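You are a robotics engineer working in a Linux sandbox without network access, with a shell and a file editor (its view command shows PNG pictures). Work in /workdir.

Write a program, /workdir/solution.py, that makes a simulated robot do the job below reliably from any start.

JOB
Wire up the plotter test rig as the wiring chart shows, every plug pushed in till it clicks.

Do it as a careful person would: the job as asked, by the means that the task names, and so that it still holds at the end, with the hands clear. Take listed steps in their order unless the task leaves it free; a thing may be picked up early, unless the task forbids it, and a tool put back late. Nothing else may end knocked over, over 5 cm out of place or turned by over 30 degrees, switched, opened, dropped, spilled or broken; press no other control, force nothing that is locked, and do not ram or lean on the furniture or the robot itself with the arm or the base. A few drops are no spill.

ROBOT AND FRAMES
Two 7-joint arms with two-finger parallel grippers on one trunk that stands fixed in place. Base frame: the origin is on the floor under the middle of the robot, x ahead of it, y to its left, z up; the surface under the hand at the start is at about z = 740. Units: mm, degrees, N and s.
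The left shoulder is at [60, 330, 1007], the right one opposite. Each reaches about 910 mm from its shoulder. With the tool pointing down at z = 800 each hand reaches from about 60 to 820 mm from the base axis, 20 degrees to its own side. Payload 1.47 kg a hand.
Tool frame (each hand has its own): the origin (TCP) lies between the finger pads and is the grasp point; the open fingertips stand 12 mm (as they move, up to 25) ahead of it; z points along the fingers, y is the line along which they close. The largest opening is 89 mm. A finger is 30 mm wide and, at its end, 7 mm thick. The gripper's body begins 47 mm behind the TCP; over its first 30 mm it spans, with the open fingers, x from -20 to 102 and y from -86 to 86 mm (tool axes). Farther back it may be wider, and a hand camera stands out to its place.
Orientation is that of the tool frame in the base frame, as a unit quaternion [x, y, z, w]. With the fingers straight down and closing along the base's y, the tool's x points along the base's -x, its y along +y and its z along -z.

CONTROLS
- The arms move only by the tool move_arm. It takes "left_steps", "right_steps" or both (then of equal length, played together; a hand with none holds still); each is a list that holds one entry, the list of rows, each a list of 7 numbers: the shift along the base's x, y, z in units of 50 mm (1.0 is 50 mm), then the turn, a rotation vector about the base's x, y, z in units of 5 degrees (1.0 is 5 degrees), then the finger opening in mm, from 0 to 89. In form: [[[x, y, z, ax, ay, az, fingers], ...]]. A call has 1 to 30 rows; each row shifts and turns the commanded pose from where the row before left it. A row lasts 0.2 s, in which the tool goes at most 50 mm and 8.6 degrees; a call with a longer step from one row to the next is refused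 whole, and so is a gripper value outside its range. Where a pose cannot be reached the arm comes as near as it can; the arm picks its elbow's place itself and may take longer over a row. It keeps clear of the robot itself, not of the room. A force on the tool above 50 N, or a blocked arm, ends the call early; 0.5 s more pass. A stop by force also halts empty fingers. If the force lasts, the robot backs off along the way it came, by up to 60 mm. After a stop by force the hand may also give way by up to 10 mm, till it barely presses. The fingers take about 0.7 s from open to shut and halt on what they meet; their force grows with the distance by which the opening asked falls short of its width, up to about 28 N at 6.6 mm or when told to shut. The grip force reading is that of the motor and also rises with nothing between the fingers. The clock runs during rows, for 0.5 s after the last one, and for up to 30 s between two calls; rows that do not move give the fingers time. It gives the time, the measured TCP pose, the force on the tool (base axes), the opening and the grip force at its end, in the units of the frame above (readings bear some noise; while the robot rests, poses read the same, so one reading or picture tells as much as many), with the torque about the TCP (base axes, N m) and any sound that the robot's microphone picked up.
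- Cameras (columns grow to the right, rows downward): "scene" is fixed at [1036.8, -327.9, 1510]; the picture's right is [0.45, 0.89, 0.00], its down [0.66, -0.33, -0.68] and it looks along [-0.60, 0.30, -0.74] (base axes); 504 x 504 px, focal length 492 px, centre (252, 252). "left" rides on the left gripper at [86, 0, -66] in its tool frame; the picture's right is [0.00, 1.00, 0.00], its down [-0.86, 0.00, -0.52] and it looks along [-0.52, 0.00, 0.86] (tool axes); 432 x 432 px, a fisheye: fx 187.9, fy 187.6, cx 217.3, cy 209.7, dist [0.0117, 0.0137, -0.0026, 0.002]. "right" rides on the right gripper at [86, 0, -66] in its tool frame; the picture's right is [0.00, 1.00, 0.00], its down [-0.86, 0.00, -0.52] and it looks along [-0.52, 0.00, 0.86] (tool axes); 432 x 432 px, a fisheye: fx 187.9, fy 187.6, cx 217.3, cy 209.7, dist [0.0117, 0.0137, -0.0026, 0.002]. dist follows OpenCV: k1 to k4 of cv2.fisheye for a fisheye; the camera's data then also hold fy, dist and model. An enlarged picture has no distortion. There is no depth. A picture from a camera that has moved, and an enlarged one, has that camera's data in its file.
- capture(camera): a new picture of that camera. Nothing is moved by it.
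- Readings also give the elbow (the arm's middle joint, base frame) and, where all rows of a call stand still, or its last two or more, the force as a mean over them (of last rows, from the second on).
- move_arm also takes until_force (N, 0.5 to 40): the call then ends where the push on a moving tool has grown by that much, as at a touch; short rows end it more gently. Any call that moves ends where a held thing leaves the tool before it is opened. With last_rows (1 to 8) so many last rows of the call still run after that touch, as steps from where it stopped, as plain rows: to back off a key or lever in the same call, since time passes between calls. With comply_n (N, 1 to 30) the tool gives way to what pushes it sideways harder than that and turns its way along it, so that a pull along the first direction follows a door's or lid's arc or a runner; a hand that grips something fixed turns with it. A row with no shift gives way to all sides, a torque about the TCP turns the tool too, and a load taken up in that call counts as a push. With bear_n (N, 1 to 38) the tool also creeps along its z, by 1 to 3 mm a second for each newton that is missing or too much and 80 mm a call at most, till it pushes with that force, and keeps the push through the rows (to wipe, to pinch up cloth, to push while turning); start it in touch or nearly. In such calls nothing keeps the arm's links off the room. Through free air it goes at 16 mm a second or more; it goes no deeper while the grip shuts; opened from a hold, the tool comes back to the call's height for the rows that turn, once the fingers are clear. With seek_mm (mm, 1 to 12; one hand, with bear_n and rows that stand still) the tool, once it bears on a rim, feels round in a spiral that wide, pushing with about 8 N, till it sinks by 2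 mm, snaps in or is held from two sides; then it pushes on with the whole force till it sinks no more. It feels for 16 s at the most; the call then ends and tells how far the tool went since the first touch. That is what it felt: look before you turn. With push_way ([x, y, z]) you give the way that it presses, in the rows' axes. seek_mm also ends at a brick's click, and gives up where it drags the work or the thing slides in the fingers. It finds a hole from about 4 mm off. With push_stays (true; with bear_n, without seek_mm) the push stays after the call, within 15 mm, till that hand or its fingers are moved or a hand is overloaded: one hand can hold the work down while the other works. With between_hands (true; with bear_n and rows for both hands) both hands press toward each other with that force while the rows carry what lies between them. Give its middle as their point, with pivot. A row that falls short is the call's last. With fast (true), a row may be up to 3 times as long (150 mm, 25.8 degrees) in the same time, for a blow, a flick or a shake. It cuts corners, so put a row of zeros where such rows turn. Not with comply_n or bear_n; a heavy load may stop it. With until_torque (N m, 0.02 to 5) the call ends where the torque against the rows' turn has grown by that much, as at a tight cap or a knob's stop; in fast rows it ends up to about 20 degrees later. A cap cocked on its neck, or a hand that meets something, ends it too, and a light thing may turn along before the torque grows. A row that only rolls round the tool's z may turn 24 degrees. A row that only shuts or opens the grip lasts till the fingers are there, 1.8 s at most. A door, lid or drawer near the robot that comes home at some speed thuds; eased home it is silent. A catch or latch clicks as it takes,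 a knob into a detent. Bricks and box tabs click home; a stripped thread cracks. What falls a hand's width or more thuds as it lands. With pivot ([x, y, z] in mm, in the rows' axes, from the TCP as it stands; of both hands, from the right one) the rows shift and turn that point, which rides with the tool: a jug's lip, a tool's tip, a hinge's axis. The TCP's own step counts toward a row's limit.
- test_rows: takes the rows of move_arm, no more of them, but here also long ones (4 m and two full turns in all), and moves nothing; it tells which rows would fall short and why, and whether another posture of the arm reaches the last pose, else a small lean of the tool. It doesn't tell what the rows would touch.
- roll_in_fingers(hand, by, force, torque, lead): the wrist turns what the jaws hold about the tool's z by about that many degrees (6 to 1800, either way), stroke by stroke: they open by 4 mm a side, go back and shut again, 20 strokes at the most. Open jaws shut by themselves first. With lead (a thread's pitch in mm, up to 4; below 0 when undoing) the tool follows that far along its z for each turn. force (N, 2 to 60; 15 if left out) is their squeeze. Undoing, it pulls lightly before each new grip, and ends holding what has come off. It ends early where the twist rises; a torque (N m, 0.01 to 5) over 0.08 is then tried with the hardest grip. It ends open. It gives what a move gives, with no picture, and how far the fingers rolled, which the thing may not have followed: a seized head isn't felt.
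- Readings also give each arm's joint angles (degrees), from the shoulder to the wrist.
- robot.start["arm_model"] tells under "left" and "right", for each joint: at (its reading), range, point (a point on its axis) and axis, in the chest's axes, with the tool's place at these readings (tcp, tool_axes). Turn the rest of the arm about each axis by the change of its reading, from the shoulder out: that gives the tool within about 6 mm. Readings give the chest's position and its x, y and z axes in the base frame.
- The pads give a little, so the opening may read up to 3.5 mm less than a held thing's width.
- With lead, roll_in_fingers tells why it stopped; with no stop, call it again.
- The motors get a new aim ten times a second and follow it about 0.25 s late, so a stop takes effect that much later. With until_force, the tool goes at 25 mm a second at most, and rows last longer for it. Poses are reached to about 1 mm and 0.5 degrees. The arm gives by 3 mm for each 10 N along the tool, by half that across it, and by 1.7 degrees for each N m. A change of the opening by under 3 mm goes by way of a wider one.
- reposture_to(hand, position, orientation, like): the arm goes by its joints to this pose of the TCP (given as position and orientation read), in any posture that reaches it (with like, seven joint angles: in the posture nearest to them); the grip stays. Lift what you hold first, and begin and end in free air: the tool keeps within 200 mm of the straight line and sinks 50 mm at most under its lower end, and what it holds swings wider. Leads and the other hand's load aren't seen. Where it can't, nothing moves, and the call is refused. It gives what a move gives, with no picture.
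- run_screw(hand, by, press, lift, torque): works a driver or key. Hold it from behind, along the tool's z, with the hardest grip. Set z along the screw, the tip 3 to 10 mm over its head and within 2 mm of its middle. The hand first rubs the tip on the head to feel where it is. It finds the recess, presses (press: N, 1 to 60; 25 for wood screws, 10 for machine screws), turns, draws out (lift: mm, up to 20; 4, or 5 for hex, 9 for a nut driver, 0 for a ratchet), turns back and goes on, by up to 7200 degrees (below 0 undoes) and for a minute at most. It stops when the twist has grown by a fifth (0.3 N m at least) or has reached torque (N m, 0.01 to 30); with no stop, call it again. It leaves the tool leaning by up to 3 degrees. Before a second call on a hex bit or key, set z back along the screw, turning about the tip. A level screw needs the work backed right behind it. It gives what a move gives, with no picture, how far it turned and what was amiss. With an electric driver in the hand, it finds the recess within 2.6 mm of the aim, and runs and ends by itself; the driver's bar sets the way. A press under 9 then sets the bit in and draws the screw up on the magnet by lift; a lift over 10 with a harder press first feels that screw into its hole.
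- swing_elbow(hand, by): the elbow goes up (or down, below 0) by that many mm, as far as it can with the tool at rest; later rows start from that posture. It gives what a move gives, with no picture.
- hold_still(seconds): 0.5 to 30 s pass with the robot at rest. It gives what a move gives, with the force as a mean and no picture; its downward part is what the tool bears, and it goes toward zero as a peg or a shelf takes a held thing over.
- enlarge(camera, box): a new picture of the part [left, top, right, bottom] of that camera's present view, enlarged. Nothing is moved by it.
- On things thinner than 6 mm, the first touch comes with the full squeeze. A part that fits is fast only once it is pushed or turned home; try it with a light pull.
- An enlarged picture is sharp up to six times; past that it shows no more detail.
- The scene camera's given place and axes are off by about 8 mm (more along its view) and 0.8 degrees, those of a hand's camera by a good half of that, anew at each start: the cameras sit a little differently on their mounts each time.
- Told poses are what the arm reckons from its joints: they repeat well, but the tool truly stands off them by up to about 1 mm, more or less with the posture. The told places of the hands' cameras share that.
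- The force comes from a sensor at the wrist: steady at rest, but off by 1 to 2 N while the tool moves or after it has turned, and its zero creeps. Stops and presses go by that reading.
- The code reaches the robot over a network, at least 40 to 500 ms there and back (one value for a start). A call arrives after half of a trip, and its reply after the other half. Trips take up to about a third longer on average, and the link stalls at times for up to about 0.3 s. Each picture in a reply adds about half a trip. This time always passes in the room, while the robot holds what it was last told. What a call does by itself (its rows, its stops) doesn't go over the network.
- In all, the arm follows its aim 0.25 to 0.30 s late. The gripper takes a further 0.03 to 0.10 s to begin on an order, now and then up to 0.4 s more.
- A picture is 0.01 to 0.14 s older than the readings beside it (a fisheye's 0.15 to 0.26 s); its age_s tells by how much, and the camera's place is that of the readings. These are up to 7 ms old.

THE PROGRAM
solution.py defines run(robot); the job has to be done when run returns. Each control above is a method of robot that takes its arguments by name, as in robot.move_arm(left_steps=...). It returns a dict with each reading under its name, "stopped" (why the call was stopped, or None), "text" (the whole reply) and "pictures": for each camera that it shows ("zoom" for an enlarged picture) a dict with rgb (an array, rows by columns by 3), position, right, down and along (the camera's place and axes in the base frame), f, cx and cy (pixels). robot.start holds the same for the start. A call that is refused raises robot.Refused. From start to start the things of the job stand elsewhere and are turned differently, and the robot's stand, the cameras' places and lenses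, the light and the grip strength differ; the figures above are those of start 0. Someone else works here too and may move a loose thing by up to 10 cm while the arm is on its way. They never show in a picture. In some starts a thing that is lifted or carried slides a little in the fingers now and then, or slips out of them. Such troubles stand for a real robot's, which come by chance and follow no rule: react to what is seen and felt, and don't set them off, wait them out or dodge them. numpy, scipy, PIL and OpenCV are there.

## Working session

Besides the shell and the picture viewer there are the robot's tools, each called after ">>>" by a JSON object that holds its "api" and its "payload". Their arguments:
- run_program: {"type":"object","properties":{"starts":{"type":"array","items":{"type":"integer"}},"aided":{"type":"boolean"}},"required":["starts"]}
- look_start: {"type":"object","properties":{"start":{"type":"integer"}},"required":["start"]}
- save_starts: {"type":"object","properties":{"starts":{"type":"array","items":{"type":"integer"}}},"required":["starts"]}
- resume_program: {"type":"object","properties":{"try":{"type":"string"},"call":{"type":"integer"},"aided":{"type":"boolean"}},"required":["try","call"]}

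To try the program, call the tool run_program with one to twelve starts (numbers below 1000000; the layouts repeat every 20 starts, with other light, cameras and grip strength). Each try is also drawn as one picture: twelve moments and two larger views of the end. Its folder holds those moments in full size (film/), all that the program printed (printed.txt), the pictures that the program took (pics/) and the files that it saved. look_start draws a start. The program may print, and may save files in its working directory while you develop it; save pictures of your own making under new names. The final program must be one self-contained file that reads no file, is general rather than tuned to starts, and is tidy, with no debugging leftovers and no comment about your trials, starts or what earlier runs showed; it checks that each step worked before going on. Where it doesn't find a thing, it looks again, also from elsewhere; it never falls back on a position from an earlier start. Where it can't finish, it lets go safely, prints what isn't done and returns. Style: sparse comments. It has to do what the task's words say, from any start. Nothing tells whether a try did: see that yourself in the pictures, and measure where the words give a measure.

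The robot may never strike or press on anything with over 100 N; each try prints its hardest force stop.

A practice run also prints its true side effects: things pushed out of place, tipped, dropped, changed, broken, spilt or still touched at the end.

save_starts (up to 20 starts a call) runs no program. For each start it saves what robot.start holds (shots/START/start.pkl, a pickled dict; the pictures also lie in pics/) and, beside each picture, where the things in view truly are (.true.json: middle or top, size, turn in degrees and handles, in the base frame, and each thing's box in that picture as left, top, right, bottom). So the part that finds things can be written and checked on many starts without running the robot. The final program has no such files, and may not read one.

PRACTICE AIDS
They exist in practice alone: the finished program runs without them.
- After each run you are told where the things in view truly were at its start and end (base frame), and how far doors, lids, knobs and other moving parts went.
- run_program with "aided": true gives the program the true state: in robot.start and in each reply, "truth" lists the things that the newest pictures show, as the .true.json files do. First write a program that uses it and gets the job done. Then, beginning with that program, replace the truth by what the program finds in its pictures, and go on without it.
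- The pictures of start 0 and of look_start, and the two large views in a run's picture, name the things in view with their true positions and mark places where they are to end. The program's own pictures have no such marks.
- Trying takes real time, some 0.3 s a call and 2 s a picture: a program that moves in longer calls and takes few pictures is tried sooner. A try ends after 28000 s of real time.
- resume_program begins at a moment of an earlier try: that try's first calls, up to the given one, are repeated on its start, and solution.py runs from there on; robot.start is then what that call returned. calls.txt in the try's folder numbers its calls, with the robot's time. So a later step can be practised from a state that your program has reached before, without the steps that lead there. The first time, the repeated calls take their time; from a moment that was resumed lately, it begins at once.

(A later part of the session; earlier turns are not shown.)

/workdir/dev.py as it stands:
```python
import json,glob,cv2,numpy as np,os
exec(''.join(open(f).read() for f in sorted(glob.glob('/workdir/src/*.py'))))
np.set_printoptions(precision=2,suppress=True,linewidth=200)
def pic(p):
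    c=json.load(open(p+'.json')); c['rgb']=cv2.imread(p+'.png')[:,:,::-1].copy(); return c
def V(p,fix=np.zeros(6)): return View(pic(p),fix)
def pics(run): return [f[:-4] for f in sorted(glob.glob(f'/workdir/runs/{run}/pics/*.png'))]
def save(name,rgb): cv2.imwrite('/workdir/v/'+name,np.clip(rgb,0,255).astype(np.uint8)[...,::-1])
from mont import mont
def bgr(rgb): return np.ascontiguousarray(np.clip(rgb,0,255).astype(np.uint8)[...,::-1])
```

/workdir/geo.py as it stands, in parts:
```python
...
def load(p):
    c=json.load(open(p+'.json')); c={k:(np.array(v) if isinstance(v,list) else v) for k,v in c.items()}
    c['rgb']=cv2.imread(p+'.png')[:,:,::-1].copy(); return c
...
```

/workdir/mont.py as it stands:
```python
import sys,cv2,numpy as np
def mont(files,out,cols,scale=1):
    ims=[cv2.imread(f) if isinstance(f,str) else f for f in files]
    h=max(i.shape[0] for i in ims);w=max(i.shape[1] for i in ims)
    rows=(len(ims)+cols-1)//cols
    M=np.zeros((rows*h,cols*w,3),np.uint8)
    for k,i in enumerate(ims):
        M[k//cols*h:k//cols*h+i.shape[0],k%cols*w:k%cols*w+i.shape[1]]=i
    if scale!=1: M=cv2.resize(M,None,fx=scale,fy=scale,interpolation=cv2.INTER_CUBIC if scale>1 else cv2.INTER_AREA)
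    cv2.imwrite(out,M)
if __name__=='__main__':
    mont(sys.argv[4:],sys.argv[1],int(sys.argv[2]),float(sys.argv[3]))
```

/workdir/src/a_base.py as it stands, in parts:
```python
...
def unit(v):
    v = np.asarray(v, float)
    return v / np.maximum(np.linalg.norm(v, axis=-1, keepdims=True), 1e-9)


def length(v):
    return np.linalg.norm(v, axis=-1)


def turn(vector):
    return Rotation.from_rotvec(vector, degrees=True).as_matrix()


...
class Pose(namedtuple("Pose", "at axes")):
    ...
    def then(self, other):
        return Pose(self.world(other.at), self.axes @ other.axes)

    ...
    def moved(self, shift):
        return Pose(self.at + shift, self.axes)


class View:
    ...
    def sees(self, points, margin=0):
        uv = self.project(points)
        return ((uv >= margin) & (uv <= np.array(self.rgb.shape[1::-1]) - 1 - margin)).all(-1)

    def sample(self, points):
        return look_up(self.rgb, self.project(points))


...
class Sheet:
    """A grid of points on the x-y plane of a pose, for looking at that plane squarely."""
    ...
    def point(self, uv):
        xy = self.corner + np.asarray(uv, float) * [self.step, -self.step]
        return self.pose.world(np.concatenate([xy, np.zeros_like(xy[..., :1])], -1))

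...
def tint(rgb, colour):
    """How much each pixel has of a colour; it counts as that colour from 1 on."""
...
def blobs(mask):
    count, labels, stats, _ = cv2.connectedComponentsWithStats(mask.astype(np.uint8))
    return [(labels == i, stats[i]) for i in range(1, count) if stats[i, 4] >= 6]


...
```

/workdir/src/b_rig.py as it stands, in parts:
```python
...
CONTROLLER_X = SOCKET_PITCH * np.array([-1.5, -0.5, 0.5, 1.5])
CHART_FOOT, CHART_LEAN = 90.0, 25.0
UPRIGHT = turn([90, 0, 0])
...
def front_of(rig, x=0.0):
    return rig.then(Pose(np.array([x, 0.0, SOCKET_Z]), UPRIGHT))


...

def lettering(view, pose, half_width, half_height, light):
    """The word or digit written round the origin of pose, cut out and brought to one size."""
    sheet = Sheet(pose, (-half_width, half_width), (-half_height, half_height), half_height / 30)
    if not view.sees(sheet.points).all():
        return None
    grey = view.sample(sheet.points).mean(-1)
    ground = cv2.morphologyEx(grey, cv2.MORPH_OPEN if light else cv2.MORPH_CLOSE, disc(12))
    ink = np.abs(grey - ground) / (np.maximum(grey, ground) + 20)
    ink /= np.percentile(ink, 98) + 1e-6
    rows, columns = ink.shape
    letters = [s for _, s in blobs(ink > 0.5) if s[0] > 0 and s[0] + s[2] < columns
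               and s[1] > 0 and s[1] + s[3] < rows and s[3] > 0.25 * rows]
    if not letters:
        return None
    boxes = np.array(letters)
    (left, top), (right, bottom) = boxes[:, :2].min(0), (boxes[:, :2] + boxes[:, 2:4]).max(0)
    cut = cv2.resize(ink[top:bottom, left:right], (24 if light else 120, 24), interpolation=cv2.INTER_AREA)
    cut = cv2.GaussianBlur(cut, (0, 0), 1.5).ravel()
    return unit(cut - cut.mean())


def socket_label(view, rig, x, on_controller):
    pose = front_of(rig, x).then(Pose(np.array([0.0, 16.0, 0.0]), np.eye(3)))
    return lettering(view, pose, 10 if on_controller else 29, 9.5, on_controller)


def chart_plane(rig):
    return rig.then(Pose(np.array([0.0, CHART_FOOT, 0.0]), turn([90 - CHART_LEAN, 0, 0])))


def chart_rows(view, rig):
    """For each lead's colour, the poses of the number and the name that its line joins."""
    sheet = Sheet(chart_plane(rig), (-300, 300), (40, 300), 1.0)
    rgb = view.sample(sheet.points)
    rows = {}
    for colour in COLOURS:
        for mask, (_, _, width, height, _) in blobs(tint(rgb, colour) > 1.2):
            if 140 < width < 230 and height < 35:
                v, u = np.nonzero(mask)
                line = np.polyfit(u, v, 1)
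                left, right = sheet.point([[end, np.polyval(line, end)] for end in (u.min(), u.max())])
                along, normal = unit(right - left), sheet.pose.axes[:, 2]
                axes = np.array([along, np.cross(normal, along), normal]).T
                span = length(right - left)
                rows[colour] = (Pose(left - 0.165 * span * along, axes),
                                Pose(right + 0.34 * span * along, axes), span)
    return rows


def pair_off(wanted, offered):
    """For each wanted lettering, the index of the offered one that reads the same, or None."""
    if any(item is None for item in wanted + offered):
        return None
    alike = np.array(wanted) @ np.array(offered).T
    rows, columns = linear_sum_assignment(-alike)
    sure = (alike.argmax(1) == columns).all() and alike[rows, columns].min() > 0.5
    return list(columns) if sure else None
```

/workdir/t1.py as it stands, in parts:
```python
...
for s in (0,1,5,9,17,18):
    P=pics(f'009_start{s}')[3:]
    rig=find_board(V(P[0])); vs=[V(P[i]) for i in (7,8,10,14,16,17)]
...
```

View /workdir/v/a.png

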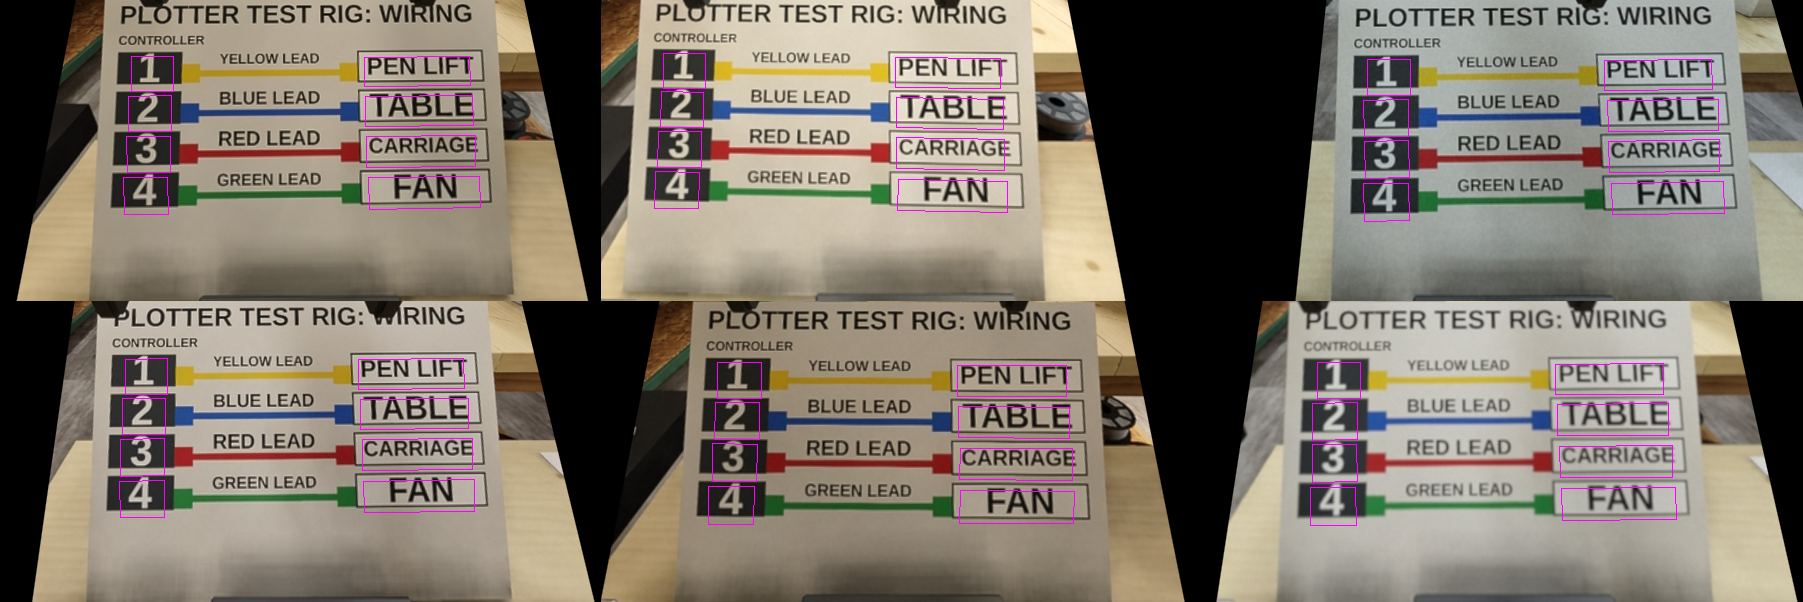

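View /workdir/v/b.png

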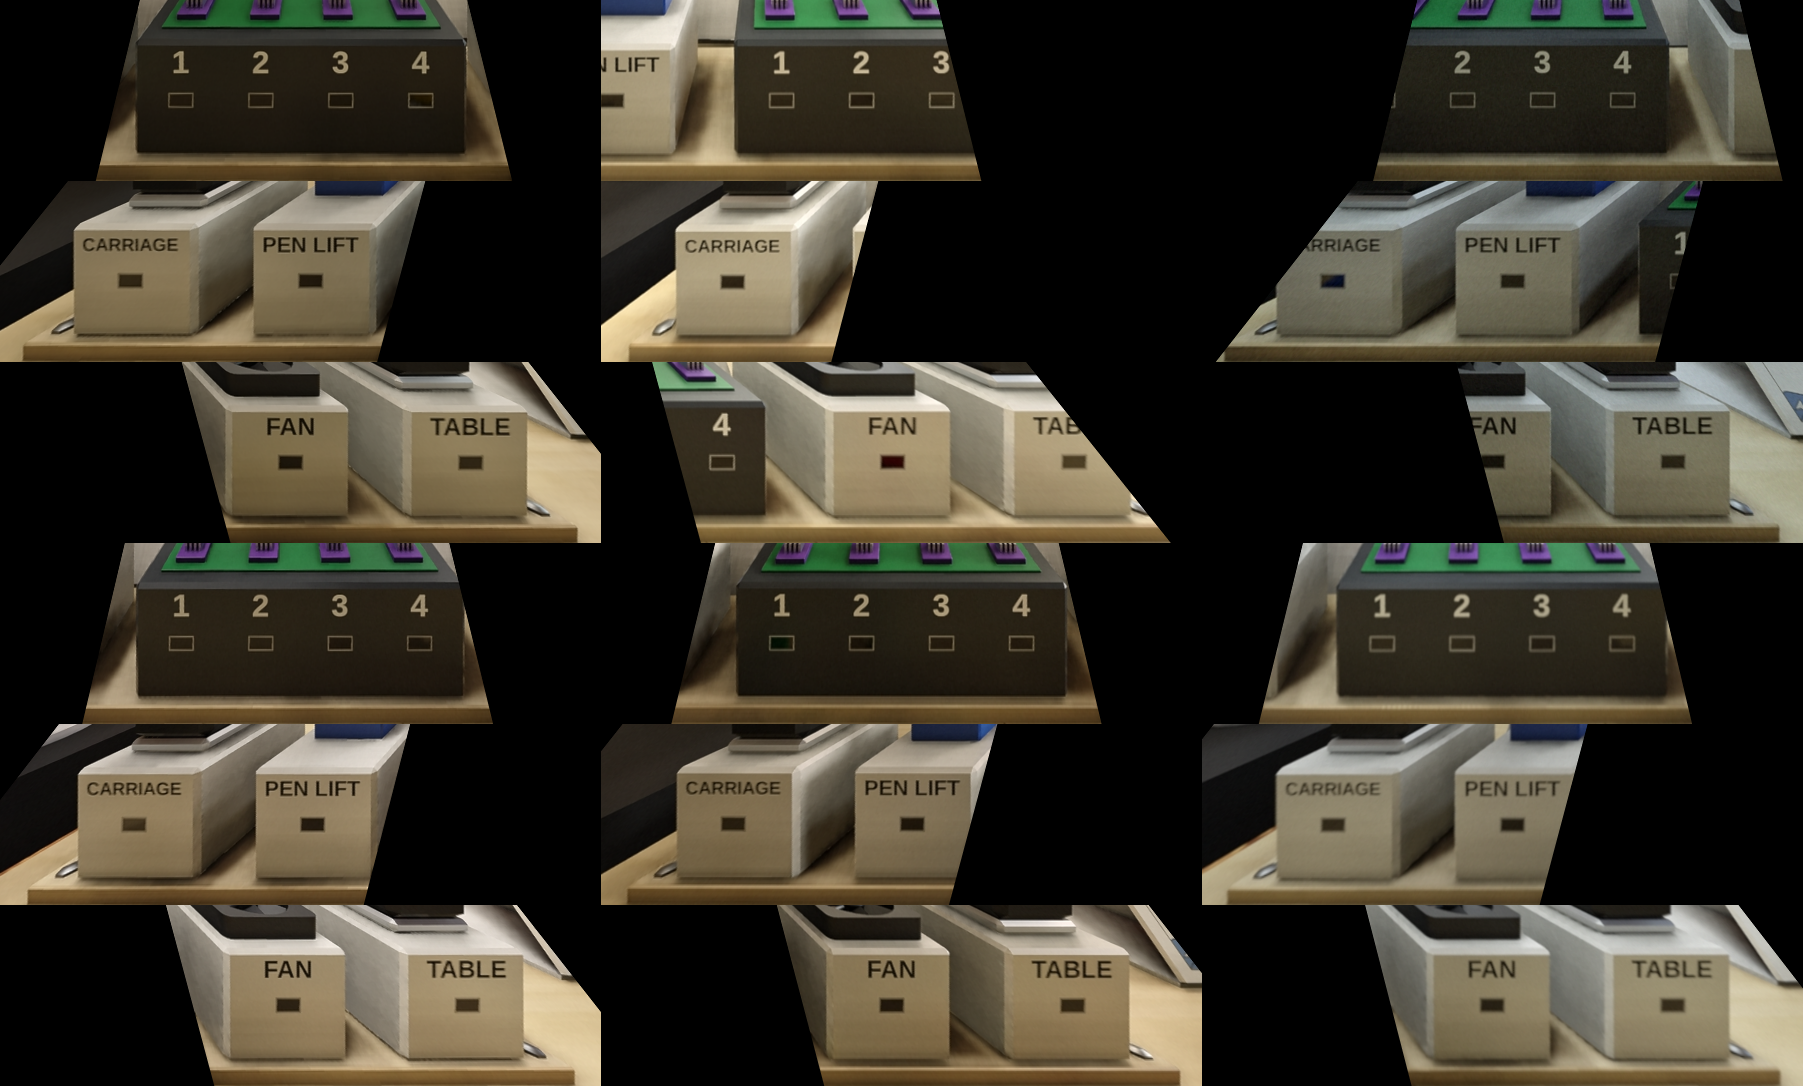

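```bash
cd /workdir && python3 - <<'E'
s=open('src/b_rig.py').read()
s=s.replace("CHART_FOOT, CHART_LEAN = 90.0, 25.0","CHART_FOOT, CHART_LEAN = 88.0, 28.0")
s=s.replace('''    pose = front_of(rig, x).then(Pose(np.array([0.0, 16.0, 0.0]), np.eye(3)))
    return lettering(view, pose, 10 if on_controller else 29, 9.5, on_controller)
''','''    pose = front_of(rig, x).moved(18.5 * UP)
    return lettering(view, pose, 10 if on_controller else 28, 10, on_controller)
''')
s=s.replace('''    """For each lead's colour, the poses of the number and the name that its line joins."""''','''    """For each lead's colour, the letterings of the number and the name that its line joins."""''')
s=s.replace('''                span = length(right - left)
                rows[colour] = (Pose(left - 0.165 * span * along, axes),
                                Pose(right + 0.34 * span * along, axes), span)
''','''                span = length(right - left)
                number = Pose(left + axes @ [-0.18 * span, 0.025 * span, 0], axes)
                name = Pose(right + axes @ [0.36 * span, 0.025 * span, 0], axes)
                rows[colour] = (lettering(view, number, 0.12 * span, 0.115 * span, True),
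                                lettering(view, name, 0.42 * span, 0.115 * span, False))
''')
open('src/b_rig.py','w').write(s)
E
cat > t2.py <<'E'
from dev import *
import pickle
rigs=pickle.load(open('rigs.pkl','rb'))
ims=[]
def show(l): 
    if l is None: return np.full((24,120,3),(0,0,255),np.uint8)
    return bgr(np.repeat((l.reshape(24,-1)/np.abs(l).max()*127+127)[...,None],3,2))
for s in (0,1,5,9,17,18):
    P=pics(f'009_start{s}')[3:]
    rig,fix=Pose(*rigs[s][:2]),rigs[s][2]
    rows=chart_rows(V(P[3],fix),rig)
    nums=[socket_label(V(P[10],fix),rig,x,True) for x in CONTROLLER_X]
    names=[socket_label(V(P[i],fix),rig,x,False) for i,x in ((11,-235),(11,-145),(12,145),(12,235))]
    A=[rows[c][0] for c in COLOURS];B=[rows[c][1] for c in COLOURS]
    print(s,pair_off(A,nums),pair_off(B,names))
    for a,b in ((A,nums),(B,names)):
        print(np.array([[np.nan if x is None or y is None else x@y for y in b] for x in a]))
    ims+=[show(l) for l in A+nums+B+names]
mont(ims,'v/a.png',8,1.5)
E
python3 t2.py
```

```text
0 None None
[[ nan  nan  nan  nan]
 [0.98 0.52 0.31 0.01]
 [ nan  nan  nan  nan]
 [ nan  nan  nan  nan]]
[[ 0.01 -0.08  0.    0.01]
 [-0.03  0.07  0.02  0.14]
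 [ 0.1  -0.08  0.07 -0.01]
 [ 0.14 -0.03 -0.19  0.02]]
1 None None
[[nan nan nan nan]
 [nan nan nan nan]
 [nan nan nan nan]
 [nan nan nan nan]]
[[ 0.13   nan  0.01   nan]
 [ 0.02   nan -0.04   nan]
 [ 0.12   nan -0.04   nan]
 [ 0.1    nan -0.09   nan]]
5 None None
[[nan nan nan nan]
 [nan nan nan nan]
 [nan nan nan nan]
 [nan nan nan nan]]
[[  nan -0.08   nan -0.04]
 [  nan  0.1    nan  0.1 ]
 [  nan -0.1    nan -0.05]
 [  nan -0.02   nan  0.1 ]]
9 None None
[[  nan   nan   nan   nan]
 [  nan   nan   nan   nan]
 [  nan   nan   nan   nan]
 [ 0.39  0.98  0.57 -0.09]]
[[ 0.06 -0.07  0.04  0.02]
 [-0.    0.12  0.    0.13]
 [ 0.12 -0.07  0.04 -0.  ]
 [ 0.14 -0.03 -0.18  0.01]]
17 None None
[[nan nan nan nan]
 [nan nan nan nan]
 [nan nan nan nan]
 [nan nan nan nan]]
[[ 0.05 -0.12  0.02  0.02]
 [-0.02  0.08  0.01  0.11]
 [ 0.13 -0.08  0.06 -0.01]
 [ 0.15 -0.01 -0.17  0.01]]
18 None None
[[  nan   nan   nan   nan]
 [  nan   nan   nan   nan]
 [  nan   nan   nan   nan]
 [ 0.23  0.77  0.45 -0.01]]
[[ 0.96   nan -0.05  0.08]
 [ 0.09   nan  0.19 -0.18]
 [-0.04   nan  0.98 -0.18]
 [ 0.08   nan -0.17  0.97]]
```

View /workdir/v/a.png

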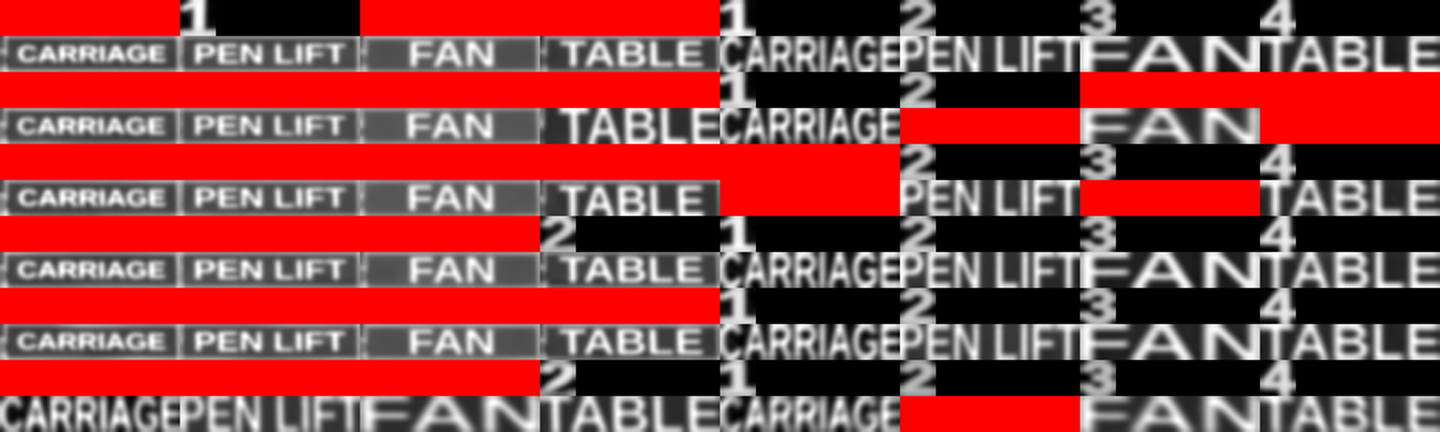

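```bash
cd /workdir && python3 - <<'E'
s=open('src/b_rig.py').read()
s=s[:s.index('def lettering(')]+'''def socket_label(view, rig, x, on_controller):
    """The number or name written over a socket, cut out as a grey picture, or None."""
    half_width = 10 if on_controller else 27
    sheet = Sheet(front_of(rig, x), (-half_width, half_width), (9, 27), 0.3)
    if not view.sees(sheet.points).all():
        return None
    grey = view.sample(sheet.points).mean(-1)
    ink = (grey - np.median(grey)) * (1 if on_controller else -1)
    rows, columns = grey.shape
    boxes = np.array([s[:4] for _, s in blobs(ink > 0.5 * np.percentile(ink, 97))
                      if s[1] > 0 and s[1] + s[3] < rows and s[3] > 0.25 * rows])
    if not len(boxes):
        return None
    left, top = np.maximum(boxes[:, :2].min(0) - [5, 1], 0)
    right, bottom = (boxes[:, :2] + boxes[:, 2:]).max(0) + [5, 1]
    return grey[top:bottom, left:right]


def chart_rows(view, rig):
    """For each lead's colour, grey pictures of what stands at the two ends of its line."""
    plane = rig.then(Pose(np.array([0.0, CHART_FOOT, 0.0]), turn([90 - CHART_LEAN, 0, 0])))
    sheet = Sheet(plane, (-300, 300), (40, 300), 1.0)
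    rgb = view.sample(sheet.points)
    rows = {}
    for colour in COLOURS:
        for mask, (_, _, width, height, _) in blobs(tint(rgb, colour) > 1.2):
            if 140 < width < 230 and height < 35:
                v, u = np.nonzero(mask)
                line = np.polyfit(u, v, 1)
                left, right = sheet.point([[end, np.polyval(line, end)] for end in (u.min(), u.max())])
                along, normal = unit(right - left), plane.axes[:, 2]
                axes = np.array([along, np.cross(normal, along), normal]).T
                ends = [Sheet(Pose(left, axes), (-65, 0), (-17, 25), 0.7),
                        Sheet(Pose(right, axes), (0, 140), (-17, 25), 0.7)]
                rows[colour] = [view.sample(end.points).mean(-1) for end in ends]
    return rows


def likeness(label, patch):
    """How well the label is found in the patch, at any size."""
    best = 0.0
    for height in np.arange(16, 48, 0.5):
        scale = height / len(label)
        sized = cv2.resize(label, None, fx=scale, fy=scale, interpolation=cv2.INTER_LINEAR)
        if sized.shape[1] <= patch.shape[1]:
            sized = cv2.GaussianBlur(sized, (0, 0), 0.8)
            best = max(best, cv2.matchTemplate(patch, sized, cv2.TM_CCOEFF_NORMED).max())
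    return best


def pair_off(patches, labels):
    """For each patch of the chart, the index of the label that reads the same, or None."""
    alike = np.array([[likeness(label, patch) for label in labels] for patch in patches])
    rows, columns = linear_sum_assignment(-alike)
    sure = (alike.argmax(1) == columns).all() and alike[rows, columns].min() > 0.65
    return list(columns) if sure else None
'''
open('src/b_rig.py','w').write(s)
E
cat > t2.py <<'E'
from dev import *
import pickle,time
rigs=pickle.load(open('rigs.pkl','rb'))
for s in (0,1,5,9,17,18):
    P=pics(f'009_start{s}')[3:]
    rig,fix=Pose(*rigs[s][:2]),rigs[s][2]
    rows=chart_rows(V(P[3],fix),rig)
    nums=[socket_label(V(P[10],fix),rig,x,True) for x in CONTROLLER_X]
    names=[socket_label(V(P[i],fix),rig,x,False) for i,x in ((11,-235),(11,-145),(12,145),(12,235))]
    A=[rows[c][0] for c in COLOURS];B=[rows[c][1] for c in COLOURS]
    t=time.time()
    print(np.hstack([np.array([[np.nan if y is None else likeness(y,x) for y in b] for x in a]) for a,b in ((A,nums),(B,names))]),time.time()-t)
E
python3 t2.py
```

```text
[[0.66 0.75 0.98 0.69 0.94 0.42 0.52 0.37]
 [0.98 0.71 0.74 0.71 0.36 0.96 0.66 0.4 ]
 [0.79 0.69 0.67 0.99 0.26 0.35 0.98 0.38]
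 [0.64 0.98 0.74 0.68 0.3  0.34 0.52 0.96]] 0.5319199562072754
[[0.67 0.76  nan  nan 0.94  nan 0.51  nan]
 [0.99 0.72  nan  nan 0.34  nan 0.64  nan]
 [0.81 0.68  nan  nan 0.24  nan 0.97  nan]
 [0.68 0.99  nan  nan 0.28  nan 0.52  nan]] 0.24117398262023926
[[ nan 0.74 0.99 0.7   nan 0.35  nan 0.38]
 [ nan 0.73 0.75 0.72  nan 0.96  nan 0.42]
 [ nan 0.71 0.69 0.99  nan 0.34  nan 0.39]
 [ nan 0.99 0.75 0.7   nan 0.35  nan 0.96]] 0.42618322372436523
[[0.64 0.75 0.98 0.67 0.95 0.42 0.5  0.4 ]
 [0.99 0.72 0.73 0.7  0.32 0.96 0.64 0.39]
 [0.78 0.69 0.68 0.99 0.26 0.36 0.98 0.37]
 [0.63 0.98 0.74 0.69 0.3  0.36 0.51 0.96]] 0.6982650756835938
[[0.66 0.75 0.98 0.7  0.92 0.34 0.52 0.38]
 [0.99 0.71 0.75 0.71 0.36 0.96 0.65 0.41]
 [0.79 0.69 0.68 0.99 0.24 0.34 0.98 0.39]
 [0.64 0.98 0.75 0.7  0.28 0.33 0.51 0.96]] 0.7031056880950928
[[0.7  0.79 0.99 0.75 0.94  nan 0.55 0.38]
 [0.99 0.78 0.8  0.73 0.38  nan 0.67 0.46]
 [0.81 0.76 0.75 0.98 0.31  nan 0.98 0.42]
 [0.7  0.98 0.77 0.7  0.35  nan 0.55 0.96]] 0.5975232124328613
```

```bash
cd /workdir && sed -i 's/alike\[rows, columns\].min() > 0.65/alike[rows, columns].min() > 0.8/' src/b_rig.py && python3 -c "
from dev import *
for r in ('004_start0','005_start0','007_start0'): print(r,[p.split('/')[-1] for p in pics(r)])
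L=[]
for s in (0,1,5,9,17,18): L+=pics(f'009_start{s}')[3+18:]
print(len(L))
mont([p+'.png' for p in L],'v/a.png',6,0.72)
L=[p for r in ('004_start0','005_start0','007_start0') for p in pics(r) if 'zoom' in p]
mont([p+'.png' for p in L],'v/b.png',6,0.72)
"
```

```text
004_start0 ['000_left', '000_right', '000_scene', '035_zoom', '041_zoom', '046_zoom', '052_zoom', '058_zoom', '063_zoom', '064_left']
005_start0 ['066_zoom', '068_zoom', '072_zoom', '075_zoom', '076_zoom']
007_start0 ['086_zoom', '089_zoom', '100_zoom', '105_zoom', '114_zoom', '117_zoom', '128_zoom', '132_zoom', '142_zoom', '144_zoom', '155_zoom', '159_zoom']
19
```

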